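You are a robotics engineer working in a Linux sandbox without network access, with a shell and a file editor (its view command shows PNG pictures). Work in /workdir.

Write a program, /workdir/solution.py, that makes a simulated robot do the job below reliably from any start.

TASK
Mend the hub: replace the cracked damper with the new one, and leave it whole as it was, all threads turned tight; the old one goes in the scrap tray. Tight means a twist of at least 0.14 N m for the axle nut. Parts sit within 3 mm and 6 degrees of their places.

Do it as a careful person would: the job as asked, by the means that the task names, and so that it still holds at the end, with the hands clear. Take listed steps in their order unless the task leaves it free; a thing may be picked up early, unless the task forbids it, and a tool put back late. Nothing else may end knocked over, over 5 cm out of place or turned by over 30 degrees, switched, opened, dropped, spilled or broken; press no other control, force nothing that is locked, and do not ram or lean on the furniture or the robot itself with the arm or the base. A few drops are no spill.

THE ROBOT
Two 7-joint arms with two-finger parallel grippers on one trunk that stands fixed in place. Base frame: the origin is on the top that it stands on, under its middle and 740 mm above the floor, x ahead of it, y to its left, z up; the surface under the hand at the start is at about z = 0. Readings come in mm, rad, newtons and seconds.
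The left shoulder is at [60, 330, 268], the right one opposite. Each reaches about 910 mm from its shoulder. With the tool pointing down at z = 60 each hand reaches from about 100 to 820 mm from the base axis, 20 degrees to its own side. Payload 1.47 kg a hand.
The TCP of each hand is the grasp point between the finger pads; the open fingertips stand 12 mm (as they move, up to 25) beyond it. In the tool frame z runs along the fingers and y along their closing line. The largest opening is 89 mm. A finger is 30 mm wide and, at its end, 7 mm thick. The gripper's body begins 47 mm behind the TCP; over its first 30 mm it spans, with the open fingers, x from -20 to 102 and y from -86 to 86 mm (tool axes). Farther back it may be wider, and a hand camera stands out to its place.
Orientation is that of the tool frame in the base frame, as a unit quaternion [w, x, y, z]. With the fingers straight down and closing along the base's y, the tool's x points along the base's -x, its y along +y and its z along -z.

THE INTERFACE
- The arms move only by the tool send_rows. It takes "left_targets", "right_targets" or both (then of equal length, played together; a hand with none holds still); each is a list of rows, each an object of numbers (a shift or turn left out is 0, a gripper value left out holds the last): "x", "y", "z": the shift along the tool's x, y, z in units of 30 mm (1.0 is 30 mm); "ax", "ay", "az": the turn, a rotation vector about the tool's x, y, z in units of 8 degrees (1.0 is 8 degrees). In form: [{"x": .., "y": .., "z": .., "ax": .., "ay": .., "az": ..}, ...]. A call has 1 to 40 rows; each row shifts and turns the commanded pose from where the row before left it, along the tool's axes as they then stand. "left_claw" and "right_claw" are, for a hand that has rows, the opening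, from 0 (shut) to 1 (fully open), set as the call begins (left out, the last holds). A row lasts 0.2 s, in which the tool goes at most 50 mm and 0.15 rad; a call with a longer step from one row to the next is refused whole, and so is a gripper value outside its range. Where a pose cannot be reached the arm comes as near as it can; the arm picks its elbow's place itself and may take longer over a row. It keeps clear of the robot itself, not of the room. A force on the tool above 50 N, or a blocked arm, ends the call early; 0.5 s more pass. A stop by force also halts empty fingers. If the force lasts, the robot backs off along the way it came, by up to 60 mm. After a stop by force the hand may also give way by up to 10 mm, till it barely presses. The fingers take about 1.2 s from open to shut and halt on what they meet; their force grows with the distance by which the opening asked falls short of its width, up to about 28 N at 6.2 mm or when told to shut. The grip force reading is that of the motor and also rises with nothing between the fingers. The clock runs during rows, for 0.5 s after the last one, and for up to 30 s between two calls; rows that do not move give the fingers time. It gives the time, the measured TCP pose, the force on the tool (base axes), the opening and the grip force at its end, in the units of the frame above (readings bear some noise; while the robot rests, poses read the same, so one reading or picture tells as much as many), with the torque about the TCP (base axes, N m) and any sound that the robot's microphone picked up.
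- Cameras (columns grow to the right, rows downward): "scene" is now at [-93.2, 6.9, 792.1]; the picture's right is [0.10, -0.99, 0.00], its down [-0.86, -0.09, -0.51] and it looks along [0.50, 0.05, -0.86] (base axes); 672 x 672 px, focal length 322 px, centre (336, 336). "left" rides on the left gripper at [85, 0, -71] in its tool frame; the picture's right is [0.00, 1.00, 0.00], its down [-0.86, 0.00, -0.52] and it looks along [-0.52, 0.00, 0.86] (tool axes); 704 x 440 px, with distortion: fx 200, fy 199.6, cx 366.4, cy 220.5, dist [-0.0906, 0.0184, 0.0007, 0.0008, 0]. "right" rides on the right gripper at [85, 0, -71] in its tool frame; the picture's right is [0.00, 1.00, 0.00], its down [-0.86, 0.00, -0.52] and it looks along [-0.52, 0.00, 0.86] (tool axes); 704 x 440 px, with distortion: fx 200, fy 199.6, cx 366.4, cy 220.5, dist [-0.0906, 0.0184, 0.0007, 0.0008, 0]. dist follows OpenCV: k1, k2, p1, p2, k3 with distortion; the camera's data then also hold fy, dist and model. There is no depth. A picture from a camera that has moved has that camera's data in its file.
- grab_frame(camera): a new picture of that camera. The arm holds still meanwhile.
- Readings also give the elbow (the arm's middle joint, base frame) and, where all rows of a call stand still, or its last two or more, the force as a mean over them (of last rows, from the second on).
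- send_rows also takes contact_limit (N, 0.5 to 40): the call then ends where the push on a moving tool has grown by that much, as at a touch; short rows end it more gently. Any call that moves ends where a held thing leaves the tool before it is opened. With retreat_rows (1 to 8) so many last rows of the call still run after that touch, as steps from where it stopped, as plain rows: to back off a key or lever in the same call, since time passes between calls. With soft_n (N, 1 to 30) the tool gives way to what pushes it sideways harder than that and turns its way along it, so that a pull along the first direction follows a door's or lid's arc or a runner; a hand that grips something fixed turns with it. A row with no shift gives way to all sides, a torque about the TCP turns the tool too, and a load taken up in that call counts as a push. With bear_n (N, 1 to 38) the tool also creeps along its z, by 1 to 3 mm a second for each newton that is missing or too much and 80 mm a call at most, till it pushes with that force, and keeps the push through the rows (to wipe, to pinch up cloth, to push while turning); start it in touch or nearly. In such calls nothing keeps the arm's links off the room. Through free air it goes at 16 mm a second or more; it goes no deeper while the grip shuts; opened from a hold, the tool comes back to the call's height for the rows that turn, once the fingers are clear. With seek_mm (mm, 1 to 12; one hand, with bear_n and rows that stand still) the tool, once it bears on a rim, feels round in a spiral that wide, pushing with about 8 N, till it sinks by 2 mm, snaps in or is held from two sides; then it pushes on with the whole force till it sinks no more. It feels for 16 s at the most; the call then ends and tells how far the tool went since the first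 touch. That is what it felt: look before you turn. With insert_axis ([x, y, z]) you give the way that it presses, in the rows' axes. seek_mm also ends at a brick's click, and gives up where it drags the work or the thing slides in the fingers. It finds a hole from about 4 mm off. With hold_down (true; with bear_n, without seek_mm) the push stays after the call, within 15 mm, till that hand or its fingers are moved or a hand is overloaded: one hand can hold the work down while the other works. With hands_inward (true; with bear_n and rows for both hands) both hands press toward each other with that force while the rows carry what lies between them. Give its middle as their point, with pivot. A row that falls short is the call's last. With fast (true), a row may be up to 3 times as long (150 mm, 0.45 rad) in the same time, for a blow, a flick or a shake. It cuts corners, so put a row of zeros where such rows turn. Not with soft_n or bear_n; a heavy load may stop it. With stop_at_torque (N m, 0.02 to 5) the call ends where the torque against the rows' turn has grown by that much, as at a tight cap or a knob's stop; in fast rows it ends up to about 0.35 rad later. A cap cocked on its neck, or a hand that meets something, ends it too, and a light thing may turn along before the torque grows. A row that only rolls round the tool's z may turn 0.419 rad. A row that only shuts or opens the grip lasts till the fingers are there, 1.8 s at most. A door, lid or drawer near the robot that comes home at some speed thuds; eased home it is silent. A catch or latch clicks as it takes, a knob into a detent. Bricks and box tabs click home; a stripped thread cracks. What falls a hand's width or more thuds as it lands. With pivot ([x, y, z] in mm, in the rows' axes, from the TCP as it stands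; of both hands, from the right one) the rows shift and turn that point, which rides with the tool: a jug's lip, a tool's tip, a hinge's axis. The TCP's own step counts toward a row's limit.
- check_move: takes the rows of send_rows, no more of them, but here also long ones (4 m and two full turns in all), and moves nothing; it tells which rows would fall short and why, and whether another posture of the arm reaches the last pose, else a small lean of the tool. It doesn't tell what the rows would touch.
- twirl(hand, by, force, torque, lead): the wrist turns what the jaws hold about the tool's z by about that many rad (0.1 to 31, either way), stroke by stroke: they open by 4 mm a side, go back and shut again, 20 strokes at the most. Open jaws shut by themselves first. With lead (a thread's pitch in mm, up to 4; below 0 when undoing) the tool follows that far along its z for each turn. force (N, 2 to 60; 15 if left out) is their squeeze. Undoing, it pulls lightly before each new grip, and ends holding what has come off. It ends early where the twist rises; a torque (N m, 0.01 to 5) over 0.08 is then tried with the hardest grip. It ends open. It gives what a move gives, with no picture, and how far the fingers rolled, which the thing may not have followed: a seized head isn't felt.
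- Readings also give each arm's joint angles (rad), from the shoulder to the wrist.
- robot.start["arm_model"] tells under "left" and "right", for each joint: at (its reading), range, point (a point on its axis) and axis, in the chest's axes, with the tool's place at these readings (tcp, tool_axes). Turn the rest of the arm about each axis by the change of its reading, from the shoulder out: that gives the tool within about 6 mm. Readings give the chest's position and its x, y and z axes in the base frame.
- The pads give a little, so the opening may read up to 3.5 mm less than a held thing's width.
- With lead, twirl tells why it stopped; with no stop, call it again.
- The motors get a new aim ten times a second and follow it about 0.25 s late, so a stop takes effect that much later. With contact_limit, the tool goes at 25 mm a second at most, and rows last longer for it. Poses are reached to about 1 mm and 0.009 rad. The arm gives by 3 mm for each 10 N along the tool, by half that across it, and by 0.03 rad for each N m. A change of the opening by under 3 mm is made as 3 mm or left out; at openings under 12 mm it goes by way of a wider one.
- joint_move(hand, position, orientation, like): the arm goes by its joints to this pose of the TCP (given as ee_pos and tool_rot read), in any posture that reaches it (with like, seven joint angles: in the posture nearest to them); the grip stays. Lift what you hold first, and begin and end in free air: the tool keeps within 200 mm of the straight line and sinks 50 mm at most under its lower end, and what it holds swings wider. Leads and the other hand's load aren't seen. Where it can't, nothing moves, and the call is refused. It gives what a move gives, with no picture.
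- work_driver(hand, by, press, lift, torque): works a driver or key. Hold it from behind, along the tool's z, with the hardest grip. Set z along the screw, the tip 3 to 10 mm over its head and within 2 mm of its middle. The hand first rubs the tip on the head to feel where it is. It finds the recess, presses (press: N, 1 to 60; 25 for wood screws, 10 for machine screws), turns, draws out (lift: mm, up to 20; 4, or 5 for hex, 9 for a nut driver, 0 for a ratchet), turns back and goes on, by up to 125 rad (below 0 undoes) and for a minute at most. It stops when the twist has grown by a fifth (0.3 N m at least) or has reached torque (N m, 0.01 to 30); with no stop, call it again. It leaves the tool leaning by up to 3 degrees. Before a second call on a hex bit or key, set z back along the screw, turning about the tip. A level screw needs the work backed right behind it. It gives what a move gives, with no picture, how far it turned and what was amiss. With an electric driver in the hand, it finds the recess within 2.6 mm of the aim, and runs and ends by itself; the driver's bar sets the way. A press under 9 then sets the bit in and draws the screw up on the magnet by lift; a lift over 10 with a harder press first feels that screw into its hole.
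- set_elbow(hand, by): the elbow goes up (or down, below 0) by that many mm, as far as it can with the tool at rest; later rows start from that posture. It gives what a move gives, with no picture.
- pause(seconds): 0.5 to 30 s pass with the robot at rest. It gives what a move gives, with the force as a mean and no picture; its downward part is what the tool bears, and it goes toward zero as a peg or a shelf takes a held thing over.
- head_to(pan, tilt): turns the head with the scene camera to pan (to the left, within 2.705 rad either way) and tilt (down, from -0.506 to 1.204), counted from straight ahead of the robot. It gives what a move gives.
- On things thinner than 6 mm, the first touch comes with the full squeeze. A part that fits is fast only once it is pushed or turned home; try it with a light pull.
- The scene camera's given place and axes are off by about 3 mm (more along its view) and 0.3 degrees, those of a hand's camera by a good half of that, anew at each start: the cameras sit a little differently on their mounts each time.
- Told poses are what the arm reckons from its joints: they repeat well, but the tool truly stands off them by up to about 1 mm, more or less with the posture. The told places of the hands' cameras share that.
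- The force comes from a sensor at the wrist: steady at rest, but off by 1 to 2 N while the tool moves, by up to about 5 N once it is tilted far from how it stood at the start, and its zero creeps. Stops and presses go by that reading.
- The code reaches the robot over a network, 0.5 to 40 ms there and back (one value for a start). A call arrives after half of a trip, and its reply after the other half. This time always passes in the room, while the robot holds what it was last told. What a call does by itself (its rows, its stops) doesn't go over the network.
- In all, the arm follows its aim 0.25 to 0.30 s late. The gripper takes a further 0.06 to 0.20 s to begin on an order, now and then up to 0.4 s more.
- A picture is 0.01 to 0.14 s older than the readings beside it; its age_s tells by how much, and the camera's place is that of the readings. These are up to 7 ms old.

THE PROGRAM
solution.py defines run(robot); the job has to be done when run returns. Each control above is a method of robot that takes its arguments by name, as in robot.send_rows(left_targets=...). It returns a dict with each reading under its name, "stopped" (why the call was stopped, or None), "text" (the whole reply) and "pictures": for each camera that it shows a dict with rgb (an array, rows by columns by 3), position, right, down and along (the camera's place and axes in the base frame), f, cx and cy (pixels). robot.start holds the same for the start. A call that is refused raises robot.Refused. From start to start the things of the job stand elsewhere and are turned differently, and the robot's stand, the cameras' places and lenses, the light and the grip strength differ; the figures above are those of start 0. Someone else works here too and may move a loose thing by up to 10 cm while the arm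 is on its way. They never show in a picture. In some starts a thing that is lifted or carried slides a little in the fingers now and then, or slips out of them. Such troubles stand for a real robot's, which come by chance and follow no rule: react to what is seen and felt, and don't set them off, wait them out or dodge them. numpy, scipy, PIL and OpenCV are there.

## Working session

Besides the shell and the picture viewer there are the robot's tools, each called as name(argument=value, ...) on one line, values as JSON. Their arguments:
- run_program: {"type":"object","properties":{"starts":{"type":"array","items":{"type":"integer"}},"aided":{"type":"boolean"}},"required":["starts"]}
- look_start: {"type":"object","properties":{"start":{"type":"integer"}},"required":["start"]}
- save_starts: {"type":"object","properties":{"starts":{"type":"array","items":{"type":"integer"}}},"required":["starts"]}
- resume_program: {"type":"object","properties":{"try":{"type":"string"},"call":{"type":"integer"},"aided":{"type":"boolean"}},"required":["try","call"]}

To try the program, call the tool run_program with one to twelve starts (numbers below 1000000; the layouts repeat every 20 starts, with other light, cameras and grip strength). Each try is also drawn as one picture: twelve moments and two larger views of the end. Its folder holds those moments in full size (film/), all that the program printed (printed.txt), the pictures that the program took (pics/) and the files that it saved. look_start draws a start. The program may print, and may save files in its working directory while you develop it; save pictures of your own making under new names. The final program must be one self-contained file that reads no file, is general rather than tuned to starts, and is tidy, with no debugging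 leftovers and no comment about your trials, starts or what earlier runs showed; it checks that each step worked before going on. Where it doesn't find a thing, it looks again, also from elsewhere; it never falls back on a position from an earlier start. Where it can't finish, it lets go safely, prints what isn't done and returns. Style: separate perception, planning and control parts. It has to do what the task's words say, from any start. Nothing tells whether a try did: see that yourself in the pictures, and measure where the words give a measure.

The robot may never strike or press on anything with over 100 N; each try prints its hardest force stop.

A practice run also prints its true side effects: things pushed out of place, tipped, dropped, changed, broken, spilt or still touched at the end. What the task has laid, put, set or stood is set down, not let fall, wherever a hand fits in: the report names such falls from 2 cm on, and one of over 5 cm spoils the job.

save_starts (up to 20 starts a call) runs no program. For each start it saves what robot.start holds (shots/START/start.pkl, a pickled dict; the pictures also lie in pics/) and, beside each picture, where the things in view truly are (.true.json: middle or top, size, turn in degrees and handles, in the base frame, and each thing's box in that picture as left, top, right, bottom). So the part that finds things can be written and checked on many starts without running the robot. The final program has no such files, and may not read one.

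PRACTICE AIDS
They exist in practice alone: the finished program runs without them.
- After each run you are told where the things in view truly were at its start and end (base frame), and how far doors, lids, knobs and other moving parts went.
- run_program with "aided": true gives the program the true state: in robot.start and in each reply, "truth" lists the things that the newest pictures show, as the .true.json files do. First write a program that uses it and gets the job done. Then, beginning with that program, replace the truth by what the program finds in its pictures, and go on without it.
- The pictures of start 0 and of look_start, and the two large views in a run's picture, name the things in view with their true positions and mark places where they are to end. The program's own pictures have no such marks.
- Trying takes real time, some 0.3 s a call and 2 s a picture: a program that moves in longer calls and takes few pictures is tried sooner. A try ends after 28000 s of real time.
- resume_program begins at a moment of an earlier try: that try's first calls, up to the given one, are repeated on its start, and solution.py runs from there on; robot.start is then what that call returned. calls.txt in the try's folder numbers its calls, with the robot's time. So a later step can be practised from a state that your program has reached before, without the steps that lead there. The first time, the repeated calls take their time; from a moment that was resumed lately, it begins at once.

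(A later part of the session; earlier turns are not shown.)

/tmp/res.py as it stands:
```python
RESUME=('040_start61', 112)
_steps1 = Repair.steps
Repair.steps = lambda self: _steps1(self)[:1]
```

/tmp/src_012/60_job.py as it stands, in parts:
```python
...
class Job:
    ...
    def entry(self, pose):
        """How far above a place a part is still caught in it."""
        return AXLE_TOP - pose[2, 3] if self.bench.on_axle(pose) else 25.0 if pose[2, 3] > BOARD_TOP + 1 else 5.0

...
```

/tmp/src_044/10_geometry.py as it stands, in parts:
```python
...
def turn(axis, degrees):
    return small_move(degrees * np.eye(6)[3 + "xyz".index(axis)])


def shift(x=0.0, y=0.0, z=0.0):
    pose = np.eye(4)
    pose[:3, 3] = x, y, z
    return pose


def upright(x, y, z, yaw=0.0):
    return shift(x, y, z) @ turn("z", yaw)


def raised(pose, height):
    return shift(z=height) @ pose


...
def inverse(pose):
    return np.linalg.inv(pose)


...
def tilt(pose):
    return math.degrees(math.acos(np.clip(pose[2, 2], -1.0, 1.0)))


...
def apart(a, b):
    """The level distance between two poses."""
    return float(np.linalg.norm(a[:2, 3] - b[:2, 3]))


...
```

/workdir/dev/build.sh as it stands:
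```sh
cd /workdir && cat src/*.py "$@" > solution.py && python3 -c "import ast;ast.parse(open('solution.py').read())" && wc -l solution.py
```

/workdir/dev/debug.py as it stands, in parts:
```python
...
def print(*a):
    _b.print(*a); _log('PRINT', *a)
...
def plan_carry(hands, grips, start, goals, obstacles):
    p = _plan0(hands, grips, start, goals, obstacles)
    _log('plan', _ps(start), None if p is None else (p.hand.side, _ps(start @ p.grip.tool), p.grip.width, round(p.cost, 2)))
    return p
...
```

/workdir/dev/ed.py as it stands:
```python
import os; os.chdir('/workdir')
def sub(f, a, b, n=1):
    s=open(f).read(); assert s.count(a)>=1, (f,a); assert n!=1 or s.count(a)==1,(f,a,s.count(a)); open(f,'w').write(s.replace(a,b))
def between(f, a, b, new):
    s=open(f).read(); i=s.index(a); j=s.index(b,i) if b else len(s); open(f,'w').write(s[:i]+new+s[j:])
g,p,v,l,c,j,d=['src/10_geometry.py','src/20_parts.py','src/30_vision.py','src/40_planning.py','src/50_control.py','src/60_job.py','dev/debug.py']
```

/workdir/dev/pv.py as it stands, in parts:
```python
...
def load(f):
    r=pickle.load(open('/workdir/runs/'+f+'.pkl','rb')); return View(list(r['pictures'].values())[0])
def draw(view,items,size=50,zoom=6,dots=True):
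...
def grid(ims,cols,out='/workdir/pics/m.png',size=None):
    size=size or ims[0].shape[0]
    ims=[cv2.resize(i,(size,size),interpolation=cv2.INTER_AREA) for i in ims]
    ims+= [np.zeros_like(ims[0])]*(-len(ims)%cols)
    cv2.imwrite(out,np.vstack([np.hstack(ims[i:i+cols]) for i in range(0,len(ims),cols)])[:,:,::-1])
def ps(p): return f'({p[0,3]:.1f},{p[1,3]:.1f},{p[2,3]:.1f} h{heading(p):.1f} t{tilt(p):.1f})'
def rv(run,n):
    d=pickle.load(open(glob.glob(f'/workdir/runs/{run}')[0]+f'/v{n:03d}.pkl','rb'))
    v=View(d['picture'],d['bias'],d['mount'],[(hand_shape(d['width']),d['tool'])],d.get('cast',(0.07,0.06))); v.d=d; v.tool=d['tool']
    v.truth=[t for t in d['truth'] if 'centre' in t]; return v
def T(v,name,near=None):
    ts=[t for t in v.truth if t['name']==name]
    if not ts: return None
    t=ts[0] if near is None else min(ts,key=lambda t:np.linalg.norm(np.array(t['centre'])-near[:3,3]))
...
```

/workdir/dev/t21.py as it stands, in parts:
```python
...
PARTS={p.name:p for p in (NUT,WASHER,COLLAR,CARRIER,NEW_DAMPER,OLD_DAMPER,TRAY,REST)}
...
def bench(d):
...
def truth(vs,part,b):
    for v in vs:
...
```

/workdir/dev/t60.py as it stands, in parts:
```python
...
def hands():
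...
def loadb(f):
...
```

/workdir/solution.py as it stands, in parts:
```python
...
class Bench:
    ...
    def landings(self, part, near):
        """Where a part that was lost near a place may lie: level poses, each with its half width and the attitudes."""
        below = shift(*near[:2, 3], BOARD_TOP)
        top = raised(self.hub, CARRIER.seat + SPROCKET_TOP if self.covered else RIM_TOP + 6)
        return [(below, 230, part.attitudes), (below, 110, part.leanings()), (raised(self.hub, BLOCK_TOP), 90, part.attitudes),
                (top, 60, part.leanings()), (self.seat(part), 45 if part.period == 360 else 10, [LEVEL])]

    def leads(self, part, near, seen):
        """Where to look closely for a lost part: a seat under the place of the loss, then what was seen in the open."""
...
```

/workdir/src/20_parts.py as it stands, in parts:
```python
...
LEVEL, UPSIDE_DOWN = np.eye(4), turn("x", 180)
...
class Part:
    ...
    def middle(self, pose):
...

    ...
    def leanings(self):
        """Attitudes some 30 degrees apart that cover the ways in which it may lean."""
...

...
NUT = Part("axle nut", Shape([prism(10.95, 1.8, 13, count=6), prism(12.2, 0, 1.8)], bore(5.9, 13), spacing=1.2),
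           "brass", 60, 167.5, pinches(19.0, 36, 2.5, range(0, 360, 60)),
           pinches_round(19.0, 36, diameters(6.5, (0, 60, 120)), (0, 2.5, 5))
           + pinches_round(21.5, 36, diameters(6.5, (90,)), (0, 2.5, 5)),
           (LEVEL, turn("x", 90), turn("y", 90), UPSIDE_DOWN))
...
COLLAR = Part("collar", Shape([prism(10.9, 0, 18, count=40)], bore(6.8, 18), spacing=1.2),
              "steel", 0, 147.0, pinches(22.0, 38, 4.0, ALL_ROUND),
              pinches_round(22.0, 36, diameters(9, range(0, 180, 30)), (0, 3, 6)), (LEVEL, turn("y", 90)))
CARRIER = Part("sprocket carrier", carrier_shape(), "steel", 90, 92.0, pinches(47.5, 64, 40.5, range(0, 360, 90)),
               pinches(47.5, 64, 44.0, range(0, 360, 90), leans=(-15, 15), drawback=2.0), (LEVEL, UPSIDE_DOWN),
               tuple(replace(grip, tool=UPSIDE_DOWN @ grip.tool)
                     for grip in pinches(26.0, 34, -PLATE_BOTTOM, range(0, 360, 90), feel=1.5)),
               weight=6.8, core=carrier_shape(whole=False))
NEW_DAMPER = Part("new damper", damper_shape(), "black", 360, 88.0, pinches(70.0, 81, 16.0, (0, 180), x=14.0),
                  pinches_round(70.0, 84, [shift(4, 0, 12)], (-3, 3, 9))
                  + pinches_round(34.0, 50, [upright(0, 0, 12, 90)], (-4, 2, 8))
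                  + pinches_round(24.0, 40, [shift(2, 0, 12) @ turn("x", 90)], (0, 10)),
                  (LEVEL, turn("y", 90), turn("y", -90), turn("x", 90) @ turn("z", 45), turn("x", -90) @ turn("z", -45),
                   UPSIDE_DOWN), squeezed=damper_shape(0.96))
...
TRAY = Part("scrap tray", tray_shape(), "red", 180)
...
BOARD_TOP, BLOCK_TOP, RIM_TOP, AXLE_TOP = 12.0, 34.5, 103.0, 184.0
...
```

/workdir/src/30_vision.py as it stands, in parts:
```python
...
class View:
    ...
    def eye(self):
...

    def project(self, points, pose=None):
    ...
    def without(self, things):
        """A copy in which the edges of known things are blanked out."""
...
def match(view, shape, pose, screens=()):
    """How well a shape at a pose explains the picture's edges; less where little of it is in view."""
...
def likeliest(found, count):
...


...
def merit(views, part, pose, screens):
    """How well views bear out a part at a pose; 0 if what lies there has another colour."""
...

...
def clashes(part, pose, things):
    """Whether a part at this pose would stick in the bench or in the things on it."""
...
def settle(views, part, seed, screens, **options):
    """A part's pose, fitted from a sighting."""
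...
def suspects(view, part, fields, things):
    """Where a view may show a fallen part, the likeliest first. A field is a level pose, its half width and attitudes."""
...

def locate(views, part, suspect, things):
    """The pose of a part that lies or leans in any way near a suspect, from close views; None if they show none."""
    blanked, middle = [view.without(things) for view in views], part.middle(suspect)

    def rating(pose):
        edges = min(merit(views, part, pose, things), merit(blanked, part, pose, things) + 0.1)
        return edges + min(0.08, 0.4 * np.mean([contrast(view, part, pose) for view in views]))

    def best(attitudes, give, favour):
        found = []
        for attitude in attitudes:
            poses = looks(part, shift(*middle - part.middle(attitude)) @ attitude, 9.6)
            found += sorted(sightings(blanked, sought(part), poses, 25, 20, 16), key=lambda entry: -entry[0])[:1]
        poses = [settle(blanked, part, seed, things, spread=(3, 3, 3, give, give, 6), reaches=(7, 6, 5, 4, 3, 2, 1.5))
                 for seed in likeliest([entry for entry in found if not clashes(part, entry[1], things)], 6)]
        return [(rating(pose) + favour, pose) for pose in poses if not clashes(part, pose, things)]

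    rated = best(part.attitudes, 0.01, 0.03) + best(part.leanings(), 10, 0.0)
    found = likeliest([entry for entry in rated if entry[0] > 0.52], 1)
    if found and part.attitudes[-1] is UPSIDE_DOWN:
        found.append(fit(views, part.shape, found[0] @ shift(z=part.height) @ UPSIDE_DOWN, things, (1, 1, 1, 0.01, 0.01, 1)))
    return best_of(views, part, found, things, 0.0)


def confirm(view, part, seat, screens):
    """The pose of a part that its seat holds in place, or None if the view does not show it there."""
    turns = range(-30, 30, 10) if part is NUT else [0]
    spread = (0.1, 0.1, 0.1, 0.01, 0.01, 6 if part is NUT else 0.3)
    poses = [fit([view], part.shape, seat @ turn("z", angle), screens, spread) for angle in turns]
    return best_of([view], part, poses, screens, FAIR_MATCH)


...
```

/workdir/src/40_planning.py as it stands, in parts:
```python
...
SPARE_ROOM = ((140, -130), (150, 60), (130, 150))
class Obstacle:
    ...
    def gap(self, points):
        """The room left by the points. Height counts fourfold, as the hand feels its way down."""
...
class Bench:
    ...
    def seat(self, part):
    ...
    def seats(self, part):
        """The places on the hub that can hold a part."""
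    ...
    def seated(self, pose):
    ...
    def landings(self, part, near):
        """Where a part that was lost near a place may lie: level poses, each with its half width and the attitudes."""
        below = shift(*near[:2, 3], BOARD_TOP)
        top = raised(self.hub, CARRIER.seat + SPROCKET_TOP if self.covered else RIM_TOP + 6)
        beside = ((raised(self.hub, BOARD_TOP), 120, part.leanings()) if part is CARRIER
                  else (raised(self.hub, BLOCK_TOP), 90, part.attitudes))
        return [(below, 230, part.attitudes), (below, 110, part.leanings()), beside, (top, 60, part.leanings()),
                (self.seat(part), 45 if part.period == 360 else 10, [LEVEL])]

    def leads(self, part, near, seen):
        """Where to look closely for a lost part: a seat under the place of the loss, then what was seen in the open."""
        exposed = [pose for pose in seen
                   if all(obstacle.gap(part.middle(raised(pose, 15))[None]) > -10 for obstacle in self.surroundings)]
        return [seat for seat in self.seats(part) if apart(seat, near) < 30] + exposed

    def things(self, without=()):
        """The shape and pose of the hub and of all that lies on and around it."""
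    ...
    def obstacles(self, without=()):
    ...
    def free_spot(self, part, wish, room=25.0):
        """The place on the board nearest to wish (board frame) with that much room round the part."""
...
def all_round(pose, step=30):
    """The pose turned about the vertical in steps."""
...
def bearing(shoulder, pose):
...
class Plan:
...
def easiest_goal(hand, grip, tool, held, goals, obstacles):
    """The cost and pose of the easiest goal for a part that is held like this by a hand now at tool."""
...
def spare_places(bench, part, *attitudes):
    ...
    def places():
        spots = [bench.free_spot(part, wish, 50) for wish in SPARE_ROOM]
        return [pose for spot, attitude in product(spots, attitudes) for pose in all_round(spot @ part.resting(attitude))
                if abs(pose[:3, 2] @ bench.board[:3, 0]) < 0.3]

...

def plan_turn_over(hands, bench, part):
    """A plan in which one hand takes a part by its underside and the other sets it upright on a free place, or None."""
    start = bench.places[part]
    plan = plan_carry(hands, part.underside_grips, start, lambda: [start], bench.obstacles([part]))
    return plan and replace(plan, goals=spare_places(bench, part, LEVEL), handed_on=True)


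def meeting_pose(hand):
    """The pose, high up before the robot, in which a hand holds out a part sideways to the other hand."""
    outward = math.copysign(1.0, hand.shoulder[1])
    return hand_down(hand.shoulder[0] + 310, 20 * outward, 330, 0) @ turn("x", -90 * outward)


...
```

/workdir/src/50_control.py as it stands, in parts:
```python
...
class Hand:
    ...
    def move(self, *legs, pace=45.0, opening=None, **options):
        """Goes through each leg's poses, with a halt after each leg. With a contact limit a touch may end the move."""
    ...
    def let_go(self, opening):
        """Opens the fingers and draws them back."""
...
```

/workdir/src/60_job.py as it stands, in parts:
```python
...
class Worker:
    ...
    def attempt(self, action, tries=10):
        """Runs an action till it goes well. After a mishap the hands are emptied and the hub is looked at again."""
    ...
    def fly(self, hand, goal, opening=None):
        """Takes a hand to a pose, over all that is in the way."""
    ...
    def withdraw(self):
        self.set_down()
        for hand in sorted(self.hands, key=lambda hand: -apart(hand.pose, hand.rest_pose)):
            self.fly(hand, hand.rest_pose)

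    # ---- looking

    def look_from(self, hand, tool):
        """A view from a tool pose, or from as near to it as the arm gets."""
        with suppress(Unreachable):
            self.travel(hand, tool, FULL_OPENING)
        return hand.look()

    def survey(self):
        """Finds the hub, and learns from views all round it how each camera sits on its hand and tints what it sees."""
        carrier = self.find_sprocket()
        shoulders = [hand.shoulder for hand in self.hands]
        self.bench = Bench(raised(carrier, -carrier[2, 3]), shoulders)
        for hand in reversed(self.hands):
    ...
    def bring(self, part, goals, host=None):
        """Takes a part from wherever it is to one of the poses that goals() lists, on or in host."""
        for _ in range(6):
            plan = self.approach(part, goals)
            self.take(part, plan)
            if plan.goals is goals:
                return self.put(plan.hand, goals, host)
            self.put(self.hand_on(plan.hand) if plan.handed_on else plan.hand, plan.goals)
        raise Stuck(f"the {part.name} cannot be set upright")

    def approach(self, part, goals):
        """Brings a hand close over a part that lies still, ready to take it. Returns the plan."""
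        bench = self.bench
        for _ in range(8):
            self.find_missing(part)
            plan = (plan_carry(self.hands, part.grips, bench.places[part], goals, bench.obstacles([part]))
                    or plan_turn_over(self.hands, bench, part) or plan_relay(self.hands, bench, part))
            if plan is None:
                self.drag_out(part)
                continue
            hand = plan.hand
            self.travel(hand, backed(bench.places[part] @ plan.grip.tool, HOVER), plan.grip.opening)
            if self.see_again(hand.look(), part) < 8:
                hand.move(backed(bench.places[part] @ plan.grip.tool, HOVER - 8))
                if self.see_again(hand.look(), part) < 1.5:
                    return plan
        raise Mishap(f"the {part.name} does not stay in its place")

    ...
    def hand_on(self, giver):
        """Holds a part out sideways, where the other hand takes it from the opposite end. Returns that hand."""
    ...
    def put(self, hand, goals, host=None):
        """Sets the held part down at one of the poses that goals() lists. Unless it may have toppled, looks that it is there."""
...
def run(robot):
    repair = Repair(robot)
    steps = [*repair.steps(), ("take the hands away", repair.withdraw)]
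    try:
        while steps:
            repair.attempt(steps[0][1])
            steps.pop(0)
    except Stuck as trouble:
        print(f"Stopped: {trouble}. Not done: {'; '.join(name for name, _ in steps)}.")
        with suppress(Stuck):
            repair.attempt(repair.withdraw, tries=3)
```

```bash
cd /workdir && python3 - <<'EOF'
exec(open('/workdir/dev/ed.py').read())
sub(l,"spots = [bench.free_spot(part, wish, 50) for wish in SPARE_ROOM]","spots = [bench.free_spot(part, wish, min(50, 90 - part.radius)) for wish in SPARE_ROOM]")
EOF
cat > dev/t61.py <<'EOF'
exec(open('/workdir/dev/t60.py').read().split("if __name__=='__main__':\n  for")[0])
seen=set()
print(NEW_DAMPER.radius, CARRIER.radius)
for f in sorted(glob.glob('/workdir/runs/04[346]_start*/')):
    fs=sorted(glob.glob(f+'state*.pkl'))
    if not fs: continue
    for q in fs:
        b=loadb(q)
        if TRAY in b.places and NEW_DAMPER in b.places and COLLAR in b.places and not b.seated(b.places[COLLAR]) and NUT in b.places: break
    else: continue
    s=int(f.split('start')[-1][:-1])%20
    if s in seen: continue
    seen.add(s); b.places.pop(CARRIER,None)
    g=CARRIER.grips[0]
    r=[]
    for wish in SPARE_ROOM:
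        spot=b.free_spot(CARRIER,wish,14)
        r.append(((inverse(b.board)@spot)[:2,3].round().tolist(), [round(easiest_goal(h,g,np.eye(4),inverse(g.tool),all_round(spot),b.obstacles())[0],1) for h in hands()]))
    print(s,b.hub[:2,3].round(),*r,'seat',[round(easiest_goal(h,g,np.eye(4),inverse(g.tool),all_round(b.seat(CARRIER),90),b.obstacles())[0],1) for h in hands()])
EOF
python3 dev/t61.py | sed 's/np.float64//g'; grep -n "FORCED\|PRINT\|suspects\|locate" runs/046_start{10,50,61,22}/log.txt | cut -c1-230 | awk 'NR<=70'
```

```text
36.44875456173608 76.00000000000001
10 [234. -55.] ([129.0, -174.0], [0.1, 0.4]) ([129.0, -174.0], [0.1, 0.4]) ([129.0, -174.0], [0.1, 0.4]) seat [0.1, 0.2]
11 [ 284. -155.] ([129.0, -174.0], [0.1, inf]) ([129.0, -174.0], [0.1, inf]) ([129.0, -174.0], [0.1, inf]) seat [0.1, 0.2]
12 [ 234. -106.] ([129.0, -169.0], [0.1, inf]) ([129.0, -169.0], [0.1, inf]) ([129.0, -169.0], [0.1, inf]) seat [0.1, 0.2]
13 [ 284. -155.] ([129.0, -174.0], [0.1, inf]) ([129.0, 171.0], [0.1, 0.1]) ([129.0, 171.0], [0.1, 0.1]) seat [0.1, 0.2]
14 [ 284. -155.] ([129.0, -174.0], [0.1, inf]) ([129.0, -174.0], [0.1, inf]) ([129.0, -174.0], [0.1, inf]) seat [0.1, 0.2]
15 [ 284. -156.] ([129.0, -174.0], [0.1, inf]) ([129.0, 171.0], [0.1, 0.1]) ([129.0, 171.0], [0.1, 0.1]) seat [0.1, 0.2]
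16 [ 285. -205.] ([129.0, -174.0], [0.1, inf]) ([129.0, -174.0], [0.1, inf]) ([129.0, -174.0], [0.1, inf]) seat [0.1, 0.2]
17 [ 283. -155.] ([129.0, -174.0], [0.1, inf]) ([129.0, 191.0], [0.1, 0.1]) ([129.0, 191.0], [0.1, 0.1]) seat [0.1, 0.2]
18 [ 284. -155.] ([129.0, -174.0], [0.1, inf]) ([129.0, -174.0], [0.1, inf]) ([129.0, -174.0], [0.1, inf]) seat [0.1, 0.2]
19 [ 284. -105.] ([129.0, -174.0], [0.1, inf]) ([129.0, -174.0], [0.1, inf]) ([129.0, -174.0], [0.1, inf]) seat [0.1, 0.2]
0 [ 284. -105.] ([129.0, -174.0], [0.1, inf]) ([129.0, -169.0], [0.1, inf]) ([129.0, -169.0], [0.1, inf]) seat [0.1, 0.2]
1 [ 235. -205.] ([129.0, -174.0], [0.1, inf]) ([129.0, 171.0], [0.1, 0.1]) ([129.0, 171.0], [0.1, 0.1]) seat [0.2, 0.2]
2 [ 285. -205.] ([129.0, -174.0], [0.1, inf]) ([129.0, 171.0], [0.1, 0.1]) ([129.0, 171.0], [0.1, 0.1]) seat [0.1, 0.2]
4 [ 235. -205.] ([129.0, -174.0], [0.1, inf]) ([129.0, 171.0], [0.1, 0.1]) ([129.0, 171.0], [0.1, 0.1]) seat [0.2, 0.2]
5 [ 283. -156.] ([129.0, -174.0], [0.1, inf]) ([129.0, 171.0], [0.1, 0.1]) ([129.0, 171.0], [0.1, 0.1]) seat [0.1, 0.2]
runs/046_start10/log.txt:144:[344] FORCED DROP sprocket carrier (247.6,-102.8,198.6 h-0.2 t0.1) 50
runs/046_start10/log.txt:146:[345] PRINT Mishap: the sprocket carrier slipped out of the fingers.
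runs/046_start10/log.txt:155:[349] suspects sprocket carrier 0 [] TRUE 263,-147,0/81 h-78 t69 11s
runs/046_start10/log.txt:158:[361] suspects sprocket carrier 0 [] TRUE 263,-147,0/81 h-78 t69 9s
runs/046_start10/log.txt:161:[372] suspects sprocket carrier 0 [] TRUE 263,-147,0/81 h-78 t69 10s
runs/046_start10/log.txt:169:[397] suspects sprocket carrier 0 [] TRUE 263,-147,0/81 h-78 t69 9s
runs/046_start10/log.txt:173:[415] suspects sprocket carrier 1 ['(105.1,58.4,59.1 h41.6 t63.8)'] TRUE 263,-147,0/81 h-78 t69 9s
runs/046_start10/log.txt:182:[444] locate sprocket carrier lead [128.  67.  71.] None  TRUE 263,-147,0/81 h-78 t69 3s
runs/046_start10/log.txt:185:[449] suspects sprocket carrier 0 [] TRUE 263,-147,0/81 h-78 t69 8s
runs/046_start10/log.txt:189:[461] suspects sprocket carrier 0 [] TRUE 263,-147,0/81 h-78 t69 7s
runs/046_start10/log.txt:193:[472] suspects sprocket carrier 0 [] TRUE 263,-147,0/81 h-78 t69 8s
runs/046_start10/log.txt:196:[482] suspects sprocket carrier 0 [] TRUE 263,-147,0/81 h-78 t69 8s
runs/046_start10/log.txt:197:[482] PRINT Stopped: the sprocket carrier is not to be seen. Not done: take off the sprocket carrier; find the cracked damper; put the cracked damper in the tray; fit the new damper; refit the sprocket
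runs/046_start50/log.txt:144:[356] FORCED DROP sprocket carrier (255.2,-126.3,198.9 h0.1 t0.2) 73
runs/046_start50/log.txt:146:[357] PRINT Mishap: the sprocket carrier slipped out of the fingers.
runs/046_start50/log.txt:155:[361] suspects sprocket carrier 2 ['(148.5,-286.8,42.1 h78.2 t42.9)'] TRUE 162,-275,-33/61 h87 t44 9s
runs/046_start50/log.txt:158:[372] suspects sprocket carrier 1 ['(147.5,-285.3,42.4 h-12.2 t43.2)'] TRUE 162,-275,-33/61 h87 t44 9s
runs/046_start50/log.txt:161:[384] suspects sprocket carrier 0 [] TRUE 162,-275,-33/61 h87 t44 9s
runs/046_start50/log.txt:164:[398] suspects sprocket carrier 2 ['(146.8,-285.9,40.4 h-12.1 t43.5)'] TRUE 162,-275,-33/61 h87 t44 9s
runs/046_start50/log.txt:167:[412] suspects sprocket carrier 0 [] TRUE 163,-275,-33/61 h87 t43 9s
runs/046_start50/log.txt:175:[434] suspects sprocket carrier 0 [] TRUE 163,-275,-33/60 h87 t43 8s
runs/046_start50/log.txt:178:[444] suspects sprocket carrier 0 [] TRUE 163,-275,-33/60 h87 t43 7s
runs/046_start50/log.txt:181:[455] suspects sprocket carrier 0 [] TRUE 163,-275,-33/60 h87 t43 7s
runs/046_start50/log.txt:184:[465] suspects sprocket carrier 0 [] TRUE 163,-275,-33/60 h87 t43 8s
runs/046_start50/log.txt:185:[465] PRINT Stopped: the sprocket carrier is not to be seen. Not done: take off the sprocket carrier; find the cracked damper; put the cracked damper in the tray; fit the new damper; refit the sprocket
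runs/046_start61/log.txt:148:[346] FORCED DROP sprocket carrier (260.7,-300.9,198.9 h0.1 t0.2) 99
runs/046_start61/log.txt:150:[347] PRINT Mishap: the sprocket carrier slipped out of the fingers.
runs/046_start61/log.txt:161:[358] suspects sprocket carrier 1 ['(271.2,-448.5,65.6 h7.8 t0.4)'] TRUE 272,-447,12/40 h98 t180 10s
runs/046_start61/log.txt:169:[382] locate sprocket carrier lead [ 271. -448.   38.] (271.7,-447.5,66.3 h7.7 t0.0) mid [ 271.7 -447.5   38.8] up [-0. -0. -1.] tilt 180 m 0.65 TRUE 272,-447,12/40 h98 t180 7s
runs/046_start61/log.txt:183:[406] PRINT Mishap: the sprocket carrier slipped out of the fingers.
runs/046_start61/log.txt:194:[418] suspects sprocket carrier 2 ['(321.7,-293.0,92.5 h7.1 t49.3)'] TRUE 306,-280,-25/75 h85 t131 8s
runs/046_start61/log.txt:201:[438] locate sprocket carrier lead [ 305. -280.   75.] None  TRUE 306,-280,-25/75 h85 t131 7s
runs/046_start61/log.txt:204:[449] suspects sprocket carrier 0 [] TRUE 306,-280,-25/75 h85 t131 7s
runs/046_start61/log.txt:207:[458] suspects sprocket carrier 2 ['(321.6,-292.9,91.6 h6.9 t49.2)'] TRUE 306,-280,-25/75 h85 t131 8s
runs/046_start61/log.txt:214:[478] locate sprocket carrier lead [ 305. -280.   74.] None  TRUE 306,-280,-25/75 h85 t131 6s
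runs/046_start61/log.txt:217:[489] suspects sprocket carrier 0 [] TRUE 306,-280,-25/75 h85 t131 8s
runs/046_start61/log.txt:220:[499] suspects sprocket carrier 0 [] TRUE 306,-280,-25/75 h85 t131 8s
runs/046_start61/log.txt:223:[510] suspects sprocket carrier 0 [] TRUE 306,-280,-25/75 h85 t131 8s
runs/046_start61/log.txt:226:[520] suspects sprocket carrier 0 [] TRUE 306,-280,-25/75 h85 t131 8s
runs/046_start61/log.txt:230:[533] suspects sprocket carrier 0 [] TRUE 306,-280,-25/75 h85 t131 8s
runs/046_start61/log.txt:233:[543] suspects sprocket carrier 0 [] TRUE 306,-280,-25/75 h85 t131 8s
runs/046_start61/log.txt:234:[543] PRINT Stopped: the sprocket carrier is not to be seen. Not done: take off the sprocket carrier; find the cracked damper; put the cracked damper in the tray; fit the new damper; refit the sprocket
runs/046_start22/log.txt:221:[442] FORCED DROP sprocket carrier (291.4,-228.6,198.9 h0.1 t0.1) 24
runs/046_start22/log.txt:223:[444] PRINT Mishap: the sprocket carrier slipped out of the fingers.
runs/046_start22/log.txt:232:[449] suspects sprocket carrier 0 [] TRUE 303,-240,50/149 h-114 t53 9s
runs/046_start22/log.txt:239:[470] locate sprocket carrier lead [ 285. -205.  120.] None  TRUE 303,-240,50/149 h-114 t53 3s
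runs/046_start22/log.txt:245:[478] suspects sprocket carrier 0 [] TRUE 303,-240,50/149 h-114 t53 8s
runs/046_start22/log.txt:248:[488] suspects sprocket carrier 1 ['(488.1,-309.0,67.3 h-15.4 t7.2)'] TRUE 476,-303,9/41 h-91 t177 7s
runs/046_start22/log.txt:255:[508] locate sprocket carrier lead [ 485. -309.   40.] (478.0,-303.4,66.6 h3.2 t0.0) mid [ 478.  -303.4   39.1] up [-0. -0. -1.] tilt 180 m 0.61 TRUE 477,-304,12/40 h-87 t180 6s
runs/046_start22/log.txt:295:[508] PRINT Mishap: there is no room to take the sprocket carrier.
runs/046_start22/log.txt:304:[525] suspects sprocket carrier 2 ['(477.3,-303.8,67.8 h-87.2 t1.3)'] TRUE 477,-304,12/40 h-87 t180 8s
runs/046_start22/log.txt:311:[551] locate sprocket carrier lead [ 478. -303.   40.] (477.5,-303.8,66.4 h2.9 t0.0) mid [ 477.5 -303.8   38.9] up [ 0. -0. -1.] tilt 180 m 0.62 TRUE 477,-304,12/40 h-87 t180 6s
runs/046_start22/log.txt:333:[589] PRINT Mishap: the sprocket carrier cannot be put down as it is held.
runs/046_start22/log.txt:334:[589] PRINT Mishap: the sprocket carrier cannot be put down as it is held.
runs/046_start22/log.txt:335:[589] PRINT Mishap: the sprocket carrier cannot be put down as it is held.
runs/046_start22/log.txt:336:[589] PRINT Mishap: the sprocket carrier cannot be put down as it is held.
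runs/046_start22/log.txt:337:[589] PRINT Mishap: the sprocket carrier cannot be put down as it is held.
runs/046_start22/log.txt:338:[589] PRINT Mishap: the sprocket carrier cannot be put down as it is held.
runs/046_start22/log.txt:339:[589] PRINT Mishap: the sprocket carrier cannot be put down as it is held.
runs/046_start22/log.txt:340:[589] PRINT Mishap: the sprocket carrier cannot be put down as it is held.
runs/046_start22/log.txt:341:[589] PRINT Stopped: too many mishaps. Not done: refit the sprocket carrier; refit the collar; refit the washer; refit and tighten the axle nut; check that the cracked damper is still in the tray; take
runs/046_start22/log.txt:342:[589] PRINT Mishap: the sprocket carrier cannot be put down as it is held.
runs/046_start22/log.txt:343:[589] PRINT Mishap: the sprocket carrier cannot be put down as it is held.
runs/046_start22/log.txt:344:[589] PRINT Mishap: the sprocket carrier cannot be put down as it is held.
```

```bash
cd /workdir && python3 - <<'EOF'
exec(open('/workdir/dev/ed.py').read())
between(l,"def plan_turn_over","def meeting_pose",'''def plan_turn_over(hands, bench, part, goals):
    """A plan in which one hand takes a part by its underside and hands it on to the other, or None.

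    If that hand cannot reach the goals, it sets the part on its seat.
    """
    start, obstacles = bench.places[part], bench.obstacles([part])
    plan = plan_carry(hands, part.underside_grips, start, lambda: [start], obstacles)
    if plan is None:
        return None
    direct = plan_carry([hand for hand in hands if hand is not plan.hand], part.grips, bench.seat(part), goals, obstacles)
    return replace(plan, goals=goals if direct else lambda: all_round(bench.seat(part), part.period), handed_on=True)


''')
sub(j,'''            if plan.goals is goals:
                return self.put(plan.hand, goals, host)
            self.put(self.hand_on(plan.hand) if plan.handed_on else plan.hand, plan.goals)
''','''            hand = self.hand_on(plan.hand) if plan.handed_on else plan.hand
            if plan.goals is goals:
                return self.put(hand, goals, host)
            self.put(hand, plan.goals)
''')
sub(j,"plan_turn_over(self.hands, bench, part) or","plan_turn_over(self.hands, bench, part, goals) or")
sub(j,'''            self.fly(hand, hand.rest_pose)

    # ---- looking''','''            self.fly(hand, hand.rest_pose)

    def give_up(self):
        """Empties the hands and takes them away. A part with no free place to go to is lowered onto what is below it."""
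        with suppress(Stuck):
            return self.attempt(self.withdraw, tries=3)
        for hand in self.hands:
            if hand.load:
                with suppress(Mishap):
                    hand.move(raised(hand.aim, -hand.aim[2, 3]), pace=5, contact_limit=hand.load.part.weight + 4)
                    hand.let_go(hand.load.grip.opening)
        with suppress(Mishap, Stuck):
            self.withdraw()

    # ---- looking''')
sub(j,'''        with suppress(Stuck):
            repair.attempt(repair.withdraw, tries=3)
''','''        repair.give_up()
''')
EOF
cat > dev/t62.py <<'EOF'
exec(open('/workdir/dev/t21.py').read().split("if __n"+"ame__")[0])
import types
fs=sorted(glob.glob('/workdir/runs/046_start61/loc*.pkl'))
ims=[]
for f in fs[1:2]:
    d=pickle.load(open(f,'rb')); b=bench(d['bench']); vs=[rv('046_start61',n) for n in d['views']]; things=b.things()
    s=d['suspect']; print(f, ps(s), clashes(CARRIER,s,things))
    p=settle(vs,CARRIER,s,things,spread=(3,3,3,10,10,6),reaches=(7,6,5,4,3,2,1.5))
    bl=[v.without(things) for v in vs]
    print(ps(p),CARRIER.middle(p),[round(match(v,CARRIER.shape,p,things),2) for v in vs],[round(match(v,CARRIER.shape,p,things),2) for v in bl],clashes(CARRIER,p,things), merit(vs,CARRIER,p,things))
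    ims+=[draw(v,[(CARRIER.shape,p,things)],size=130,zoom=2) for v in vs]
for n in sorted(glob.glob('/workdir/runs/046_start10/sus*.pkl'))[:3]:
    d=pickle.load(open(n,'rb')); v=rv('046_start10',d['view']); t=T(v,'sprocket carrier')
    ims.append(draw(v,[(CARRIER.shape,shift(263,-147,60))],size=130,zoom=2,dots=False))
grid(ims,3,size=420)
EOF
python3 dev/t62.py
```

```text
/workdir/runs/046_start61/loc040.pkl (321.7,-293.0,92.5 h7.1 t130.7) False
(320.3,-291.9,91.9 h7.0 t133.4) [ 304.43 -279.75   72.99] [0.53, 0.34, 0.45] [0.49, 0.31, 0.41] False 0.43876485319227476
```

View /workdir/pics/m.png

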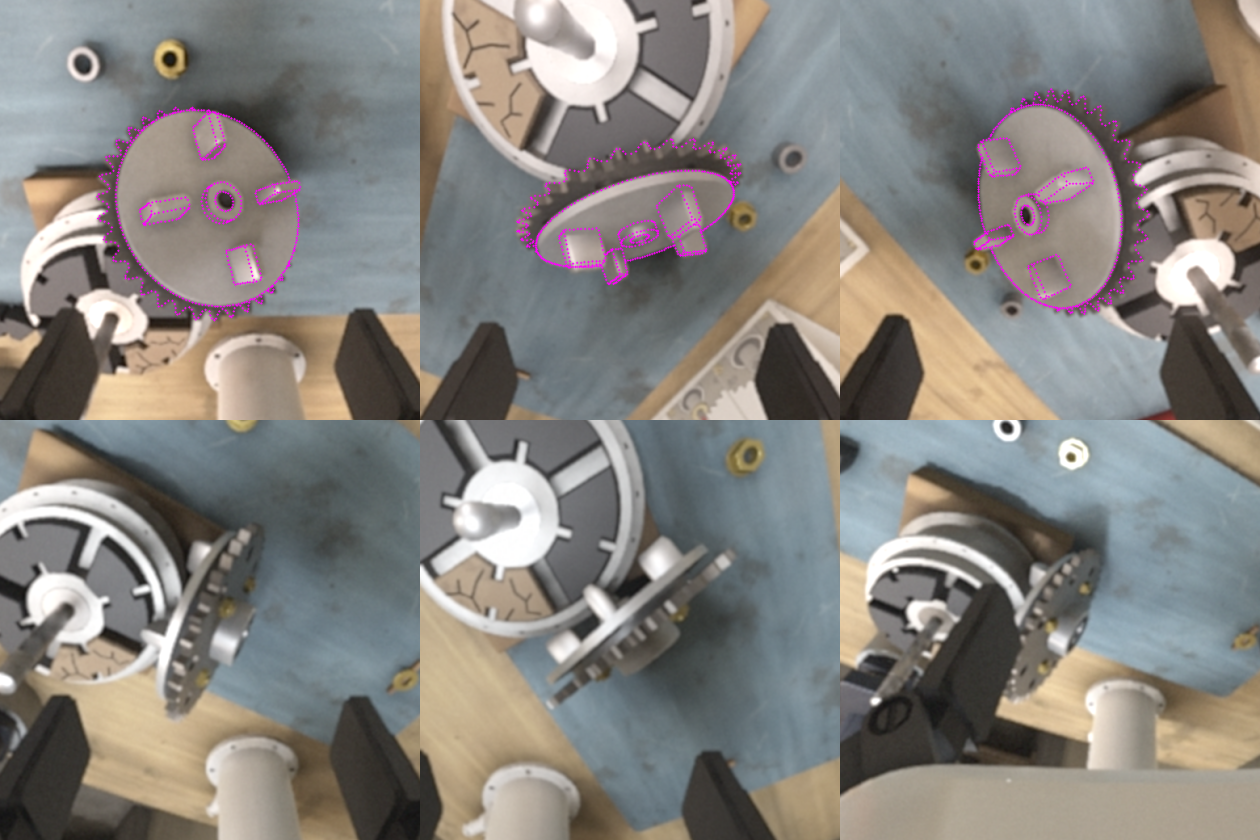

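```bash
cd /workdir && cat > dev/t63.py <<'EOF'
exec(open('/workdir/dev/t21.py').read().split("if __n"+"ame__")[0])
src=open('/workdir/src/30_vision.py').read()
i=src.index('def locate'); k=src.index('def confirm')
exec(src[i:k].replace("    found = likeliest([entry for entry in rated if entry[0] > 0.52], 1)","    return max(rated,key=lambda e:e[0],default=(0,None))\n    found=0"))
def job2(f):
    d=pickle.load(open(f,'rb')); run=f.split('/')[-2]; part=PARTS[d['part']]; b=bench(d['bench'])
    if 'fields' in d:
        v=rv(run,d['view']); t=truth([v],part,b)
        if t is None: return None
        near=d['fields'][0][0]; F=b.landings(part,near); G=list(F); G[2]=(raised(b.hub, BLOCK_TOP), 90, part.attitudes)
        out=[]
        for fields in (F,G):
            t0=time.time(); s=suspects(v,part,fields,b.things()); out.append(([round(np.linalg.norm((part.middle(p)-t['centre']))) for p in s[:3]],round(time.time()-t0)))
        return f"sus {run} {d['view']} t{t['tilt']} {out}"
    vs=[rv(run,n) for n in d['views']]; t=truth(vs,part,b); r,p=locate(vs,part,d['suspect'],b.things())
    return f"loc {run} {d['views'][-1]} r {r:.2f} " + ('' if p is None or t is None else f"err {np.linalg.norm(part.middle(p)-t['centre']):.1f} tilt {tilt(p):.0f}/{t['tilt']}")
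from multiprocessing import Pool
fs=[f for f in sorted(glob.glob('/workdir/runs/0[34]*/loc*.pkl')) if pickle.load(open(f,'rb'))['part']=='sprocket carrier']
fs+=[f for s in (61,50,22) for f in sorted(glob.glob(f'/workdir/runs/046_start{s}/sus*.pkl'))[:4]]
with Pool(2) as P:
    for r in P.map(job2,fs,1):
        if r: print(r)
EOF
time python3 dev/t63.py
```

```text
loc 031_start10 106 r 0.17 err 127.0 tilt 89/54
loc 031_start10 109 r 0.17 err 204.4 tilt 97/54
loc 031_start10 113 r 0.24 err 147.4 tilt 86/54
loc 031_start10 116 r 0.10 err 106.3 tilt 118/54
loc 031_start10 122 r 0.18 err 126.4 tilt 85/54
loc 031_start10 125 r 0.12 err 195.0 tilt 112/54
loc 031_start10 131 r 0.16 err 252.2 tilt 86/54
loc 031_start10 134 r 0.13 err 173.4 tilt 92/54
loc 031_start10 137 r 0.14 err 199.1 tilt 67/54
loc 031_start10 142 r 0.51 err 0.9 tilt 54/54
loc 031_start10 145 r 0.14 err 63.9 tilt 123/54
loc 031_start10 149 r 0.17 err 91.0 tilt 86/54
loc 031_start10 153 r 0.20 err 98.6 tilt 97/54
loc 031_start10 157 r 0.15 err 370.0 tilt 60/54
loc 031_start10 160 r 0.16 err 419.5 tilt 59/54
loc 031_start10 163 r 0.18 err 361.2 tilt 96/54
loc 031_start15 62 r 0.78 err 0.9 tilt 0/0
loc 031_start24 50 r 0.28 err 104.2 tilt 63/68
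loc 031_start24 54 r 0.17 err 106.8 tilt 62/68
loc 031_start24 57 r 0.17 err 119.0 tilt 180/68
loc 031_start24 60 r 0.17 err 179.0 tilt 67/68
loc 031_start24 64 r 0.17 err 111.2 tilt 180/68
loc 031_start24 67 r 0.19 err 92.6 tilt 77/68
loc 031_start24 70 r 0.23 err 120.7 tilt 67/68
loc 031_start24 75 r 0.19 err 271.2 tilt 60/68
loc 031_start24 78 r 0.19 err 244.0 tilt 96/68
loc 031_start24 82 r 0.16 err 168.3 tilt 92/68
loc 031_start24 86 r 0.38 err 325.8 tilt 92/68
loc 031_start24 90 r 0.22 err 588.5 tilt 64/68
loc 031_start39 127 r 0.14 err 136.7 tilt 66/0
loc 031_start39 130 r 0.81 err 1.0 tilt 0/0
loc 031_start41 37 r 0.85 err 0.9 tilt 0/0
loc 037_start60 45 r 0.84 
loc 037_start61 31 r 0.83 
loc 037_start61 36 r 0.83 
loc 037_start64 30 r 0.85 
loc 038_start47 52 r 0.79 
loc 038_start47 59 r 0.14 
loc 038_start50 44 r 0.78 
loc 038_start50 51 r 0.17 
loc 038_start61 45 r 0.79 
loc 038_start61 52 r 0.20 
loc 038_start62 47 r 0.77 
loc 038_start62 54 r 0.15 
loc 038_start63 44 r 0.75 
loc 038_start63 51 r 0.18 
loc 038_start64 44 r 0.79 
loc 038_start64 51 r 0.14 
loc 039_start62 31 r 0.18 
loc 039_start62 34 r 0.81 
loc 040_start50 40 r 0.82 err 0.6 tilt 0/0
loc 040_start61 39 r 0.16 err 139.2 tilt 91/180
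loc 040_start61 42 r 0.14 err 296.9 tilt 61/180
loc 040_start61 46 r 0.15 err 232.7 tilt 98/180
loc 040_start61 49 r 0.17 err 146.7 tilt 66/180
loc 040_start61 52 r 0.14 err 250.5 tilt 156/180
loc 040_start61 56 r 0.32 err 123.5 tilt 75/180
loc 040_start61 59 r 0.19 err 167.8 tilt 89/180
loc 040_start61 64 r 0.23 err 435.1 tilt 99/180
loc 040_start61 68 r 0.22 err 265.0 tilt 90/180
loc 040_start61 72 r 0.18 err 578.2 tilt 125/180
loc 040_start61 75 r 0.19 err 524.8 tilt 108/180
loc 040_start61 78 r 0.17 err 565.6 tilt 68/180
loc 040_start61 82 r 0.14 err 388.2 tilt 180/180
loc 040_start61 85 r 0.39 err 651.9 tilt 96/180
loc 045_start61 4 r 0.74 err 1.2 tilt 180/180
loc 045_start61 14 r 0.86 err 1.3 tilt 0/0
loc 046_start10 36 r 0.21 err 272.5 tilt 71/69
loc 046_start14 32 r 0.77 err 1.2 tilt 180/180
loc 046_start14 39 r 0.77 err 1.0 tilt 180/180
loc 046_start16 32 r 0.74 err 1.0 tilt 180/180
loc 046_start22 45 r 0.14 err 23.5 tilt 59/53
loc 046_start22 50 r 0.70 err 1.5 tilt 180/180
loc 046_start22 55 r 0.71 err 1.3 tilt 180/180
loc 046_start24 32 r 0.75 err 1.4 tilt 180/180
loc 046_start45 32 r 0.76 err 1.8 tilt 180/180
loc 046_start61 33 r 0.74 err 1.3 tilt 180/180
loc 046_start61 40 r 0.50 err 2.5 tilt 133/131
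loc 046_start61 45 r 0.49 err 2.4 tilt 133/131
sus 046_start61 30 t180 [([2], 10), ([2], 11)]
sus 046_start61 37 t131 [([1, 1], 11), ([1, 1], 8)]
sus 046_start61 41 t131 [([], 10), ([], 8)]
sus 046_start61 42 t131 [([2, 2], 10), ([2, 2], 9)]
sus 046_start50 29 t44 [([3, 5], 10), ([3, 5], 9)]
sus 046_start50 30 t44 [([2], 9), ([2], 8)]
sus 046_start50 31 t44 [([], 11), ([], 10)]
sus 046_start50 32 t44 [([1, 8], 11), ([1, 8], 10)]
sus 046_start22 42 t53 [([], 11), ([], 9)]
sus 046_start22 46 t53 [([], 11), ([], 11)]
sus 046_start22 47 t177 [([11], 11), ([11], 10)]
sus 046_start22 52 t180 [([1, 1], 11), ([1, 1, 2], 10)]
real	6m9.573s
user	12m3.792s
sys	0m0.801s
```

```bash
cd /workdir && python3 - <<'EOF'
exec(open('/workdir/dev/ed.py').read())
between(l,"        beside = (","    def leads",'''        return [(below, 230, part.attitudes), (below, 110, part.leanings()), (raised(self.hub, BLOCK_TOP), 90, part.attitudes),
                (top, 60, part.leanings()), (self.seat(part), 45 if part.period == 360 else 10, [LEVEL])]

''')
sub(v,"if entry[0] > 0.52], 1)","if entry[0] > (0.45 if part.core else 0.52)], 1)")
EOF
cat > dev/t64.py <<'EOF'
exec(open('/workdir/dev/t21.py').read().split("if __n"+"ame__")[0])
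ims=[]
for n in sorted(glob.glob('/workdir/runs/046_start10/sus*.pkl')):
    d=pickle.load(open(n,'rb')); v=rv('046_start10',d['view'])
    print(d['view'],v.eye.round(),v.project(np.array([263,-147,81.])).round())
    ims.append(cv2.resize(v.rgb.astype(np.uint8),(422,264),interpolation=cv2.INTER_AREA))
cv2.imwrite('/workdir/pics/m.png',np.vstack([np.hstack(ims[i:i+3]) for i in (0,3,6)])[:,:,::-1])
EOF
python3 dev/t64.py
```

```text
29 [360. -93. 294.] [364. 206.]
30 [261. -68. 295.] [403. 173.]
31 [ 502. -109.  295.] [310. 274.]
32 [263. -43. 296.] [435. -21.]
33 [ 165. -384.  365.] [456. 236.]
37 [504.  -2. 298.] [546. 223.]
38 [ 517. -367.  294.] [235. 284.]
39 [303. 198. 297.] [1920. -890.]
40 [519. 255. 297.] [596. 281.]
```

View /workdir/pics/m.png

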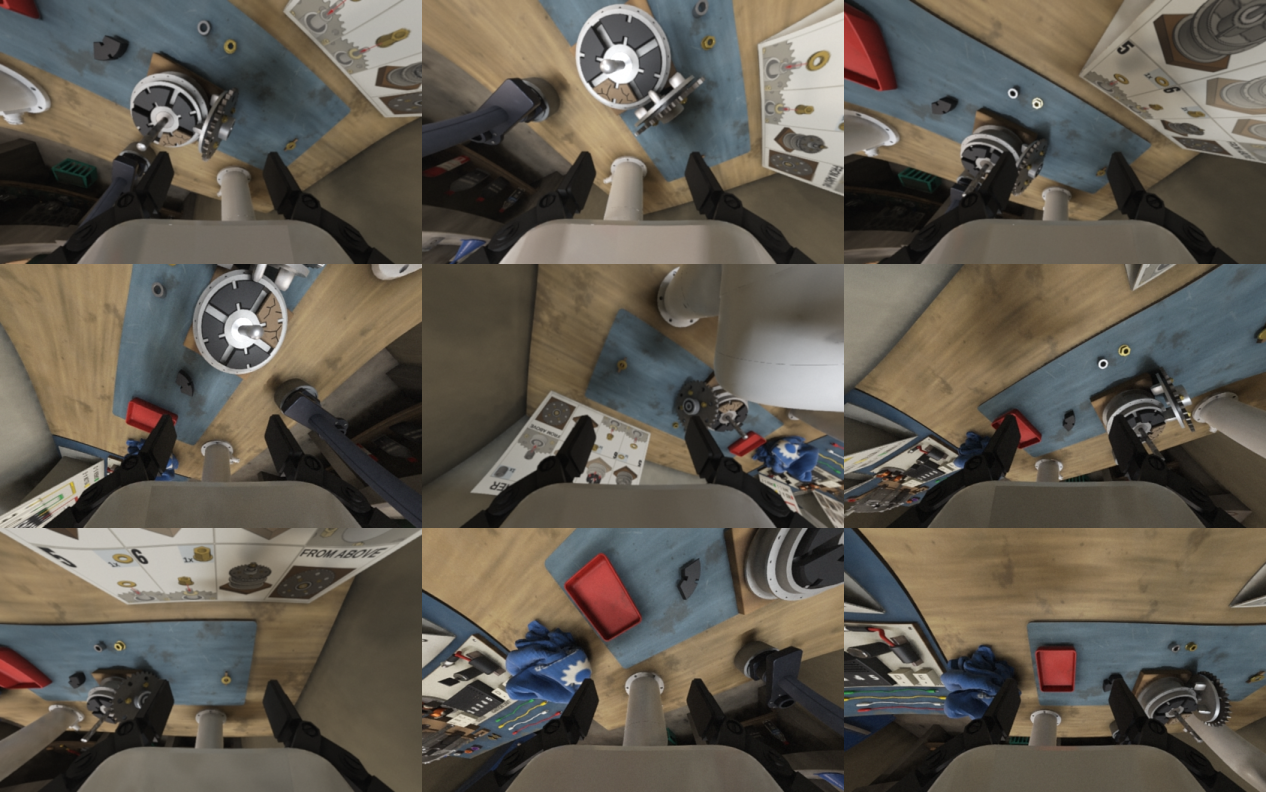

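```bash
cd /workdir && python3 - <<'EOF'
exec(open('/workdir/dev/ed.py').read())
between(l,"    def leads(","    def things(",'''    def leads(self, part, near, seen):
        """Where to look closely for a lost part: a seat under the place of the loss, then what was seen in the open.

        The carrier may also lean on that side of the hub, where it shows only its edge from above.
        """
        leads = [seat for seat in self.seats(part) if apart(seat, near) < 30]
        leads += [pose for pose in seen
                  if all(obstacle.gap(part.middle(raised(pose, 15))[None]) > -10 for obstacle in self.surroundings)]
        if part is CARRIER and apart(self.hub, near) < 130:
            leads.append(upright(*self.hub[:3, 3], bearing(self.hub[:3, 3], near)) @ shift(73, 0, 66) @ turn("y", 60))
        return leads

''')
EOF
grep -n "saved state" runs/046_start{10,61,16,22}/log.txt | tail -32 | cut -c1-90; sed -n 179,190p runs/046_start61/log.txt | cut -c1-260; echo "RESUME=('046_start10', $(ls runs/046_start10/state*.pkl | tail -1 | grep -o '[1-9][0-9]*.pkl' | tr -d .pkl))" > /tmp/res.py; cat /tmp/res.py; sh dev/build.sh dev/debug.py /tmp/res.py
```

```text
runs/046_start10/log.txt:130:[330] saved state at call 82 step 5
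runs/046_start10/log.txt:151:[347] saved state at call 93 step 5
runs/046_start10/log.txt:152:[347] saved state at call 93 step 5
runs/046_start61/log.txt:41:[48] saved state at call 24 step 1
runs/046_start61/log.txt:50:[67] saved state at call 29 step 2
runs/046_start61/log.txt:85:[290] saved state at call 55 step 3
runs/046_start61/log.txt:110:[312] saved state at call 70 step 4
runs/046_start61/log.txt:134:[332] saved state at call 85 step 5
runs/046_start61/log.txt:156:[352] saved state at call 97 step 5
runs/046_start61/log.txt:157:[352] saved state at call 97 step 5
runs/046_start61/log.txt:189:[412] saved state at call 119 step 5
runs/046_start61/log.txt:190:[412] saved state at call 119 step 5
runs/046_start16/log.txt:40:[50] saved state at call 24 step 1
runs/046_start16/log.txt:50:[71] saved state at call 30 step 2
runs/046_start16/log.txt:85:[291] saved state at call 56 step 3
runs/046_start16/log.txt:110:[313] saved state at call 71 step 4
runs/046_start16/log.txt:133:[332] saved state at call 85 step 5
runs/046_start16/log.txt:154:[350] saved state at call 96 step 5
runs/046_start16/log.txt:155:[350] saved state at call 96 step 5
runs/046_start22/log.txt:39:[52] saved state at call 23 step 1
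runs/046_start22/log.txt:49:[73] saved state at call 29 step 2
runs/046_start22/log.txt:84:[296] saved state at call 55 step 3
runs/046_start22/log.txt:109:[319] saved state at call 70 step 4
runs/046_start22/log.txt:132:[340] saved state at call 84 step 5
runs/046_start22/log.txt:155:[362] saved state at call 98 step 6
runs/046_start22/log.txt:160:[366] saved state at call 100 step 7
runs/046_start22/log.txt:185:[388] saved state at call 115 step 8
runs/046_start22/log.txt:209:[429] saved state at call 130 step 9
runs/046_start22/log.txt:228:[447] saved state at call 141 step 9
runs/046_start22/log.txt:229:[447] saved state at call 141 step 9
runs/046_start22/log.txt:300:[522] saved state at call 161 step 9
runs/046_start22/log.txt:301:[522] saved state at call 161 step 9
[400]    . send_ r 1 {'right_claw': 0.0} (271.8,-446.9,71.4 h7.2 t0.0) F [-0.4, 0.6, 0.8] Tz -0.05 w 26.0 J -0.5 -0.5 -0.0 3.0 -0.0 0.6 -0.6 e -27 -284 549  
[401]    . send_ r 3  (271.1,-447.0,87.9 h7.2 t0.2) F [-0.6, -0.6, -6.8] Tz 0.0 w 26.0 J -0.5 -0.6 -0.0 3.0 -0.0 0.7 -0.6 e -45 -274 541  
[404]    . send_ r 25  (307.9,-291.0,280.0 h4.8 t32.4) F [0.1, -0.6, -0.6] Tz 0.0 w 0.0 J -0.3 -0.7 -0.0 2.5 0.5 1.5 -0.5 e -84 -287 525 STOP stopped in row 14 (right hand): the held thing left the tool; the commanded pose is now th ['heard: thud']
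[406]    . send_ r 1 {'right_claw': 0.38202247191011235} (307.8,-290.9,280.0 h4.9 t32.5) F [-0.7, -0.8, -0.6] Tz -0.07 w 34.1 J -0.3 -0.7 -0.0 2.5 0.5 1.5 -0.5 e -83 -287 525  
[406] PRINT Mishap: the sprocket carrier slipped out of the fingers.
[408]    . send_ r 6  (309.7,-458.5,330.4 h0.1 t0.2) F [-0.5, -0.7, 0.1] Tz 0.0 w 34.1 J -0.5 -0.7 -0.0 2.3 -0.0 1.5 -0.5 e -69 -268 529  
[412]    . send_ l 14 {'left_claw': 1.0} (235.0,-119.6,225.7 h-90.2 t0.1) F [-0.7, 0.0, -0.6] Tz 0.0 w 88.9 J 1.1 0.0 0.1 2.0 -0.0 1.1 -0.4 e 85 269 558  
[412] look 36 left (235.0,-119.6,225.7 h-90.2 t0.1)
[412] hub False (233.9,-205.5,0.0 h0.1 t0.0) m 0.63 [([234.0, -205.0], -90.0)]
[412] ===== take off the sprocket carrier
[412] saved state at call 119 step 5
[412] saved state at call 119 step 5
RESUME=('046_start10', 93)
1921 solution.py
```

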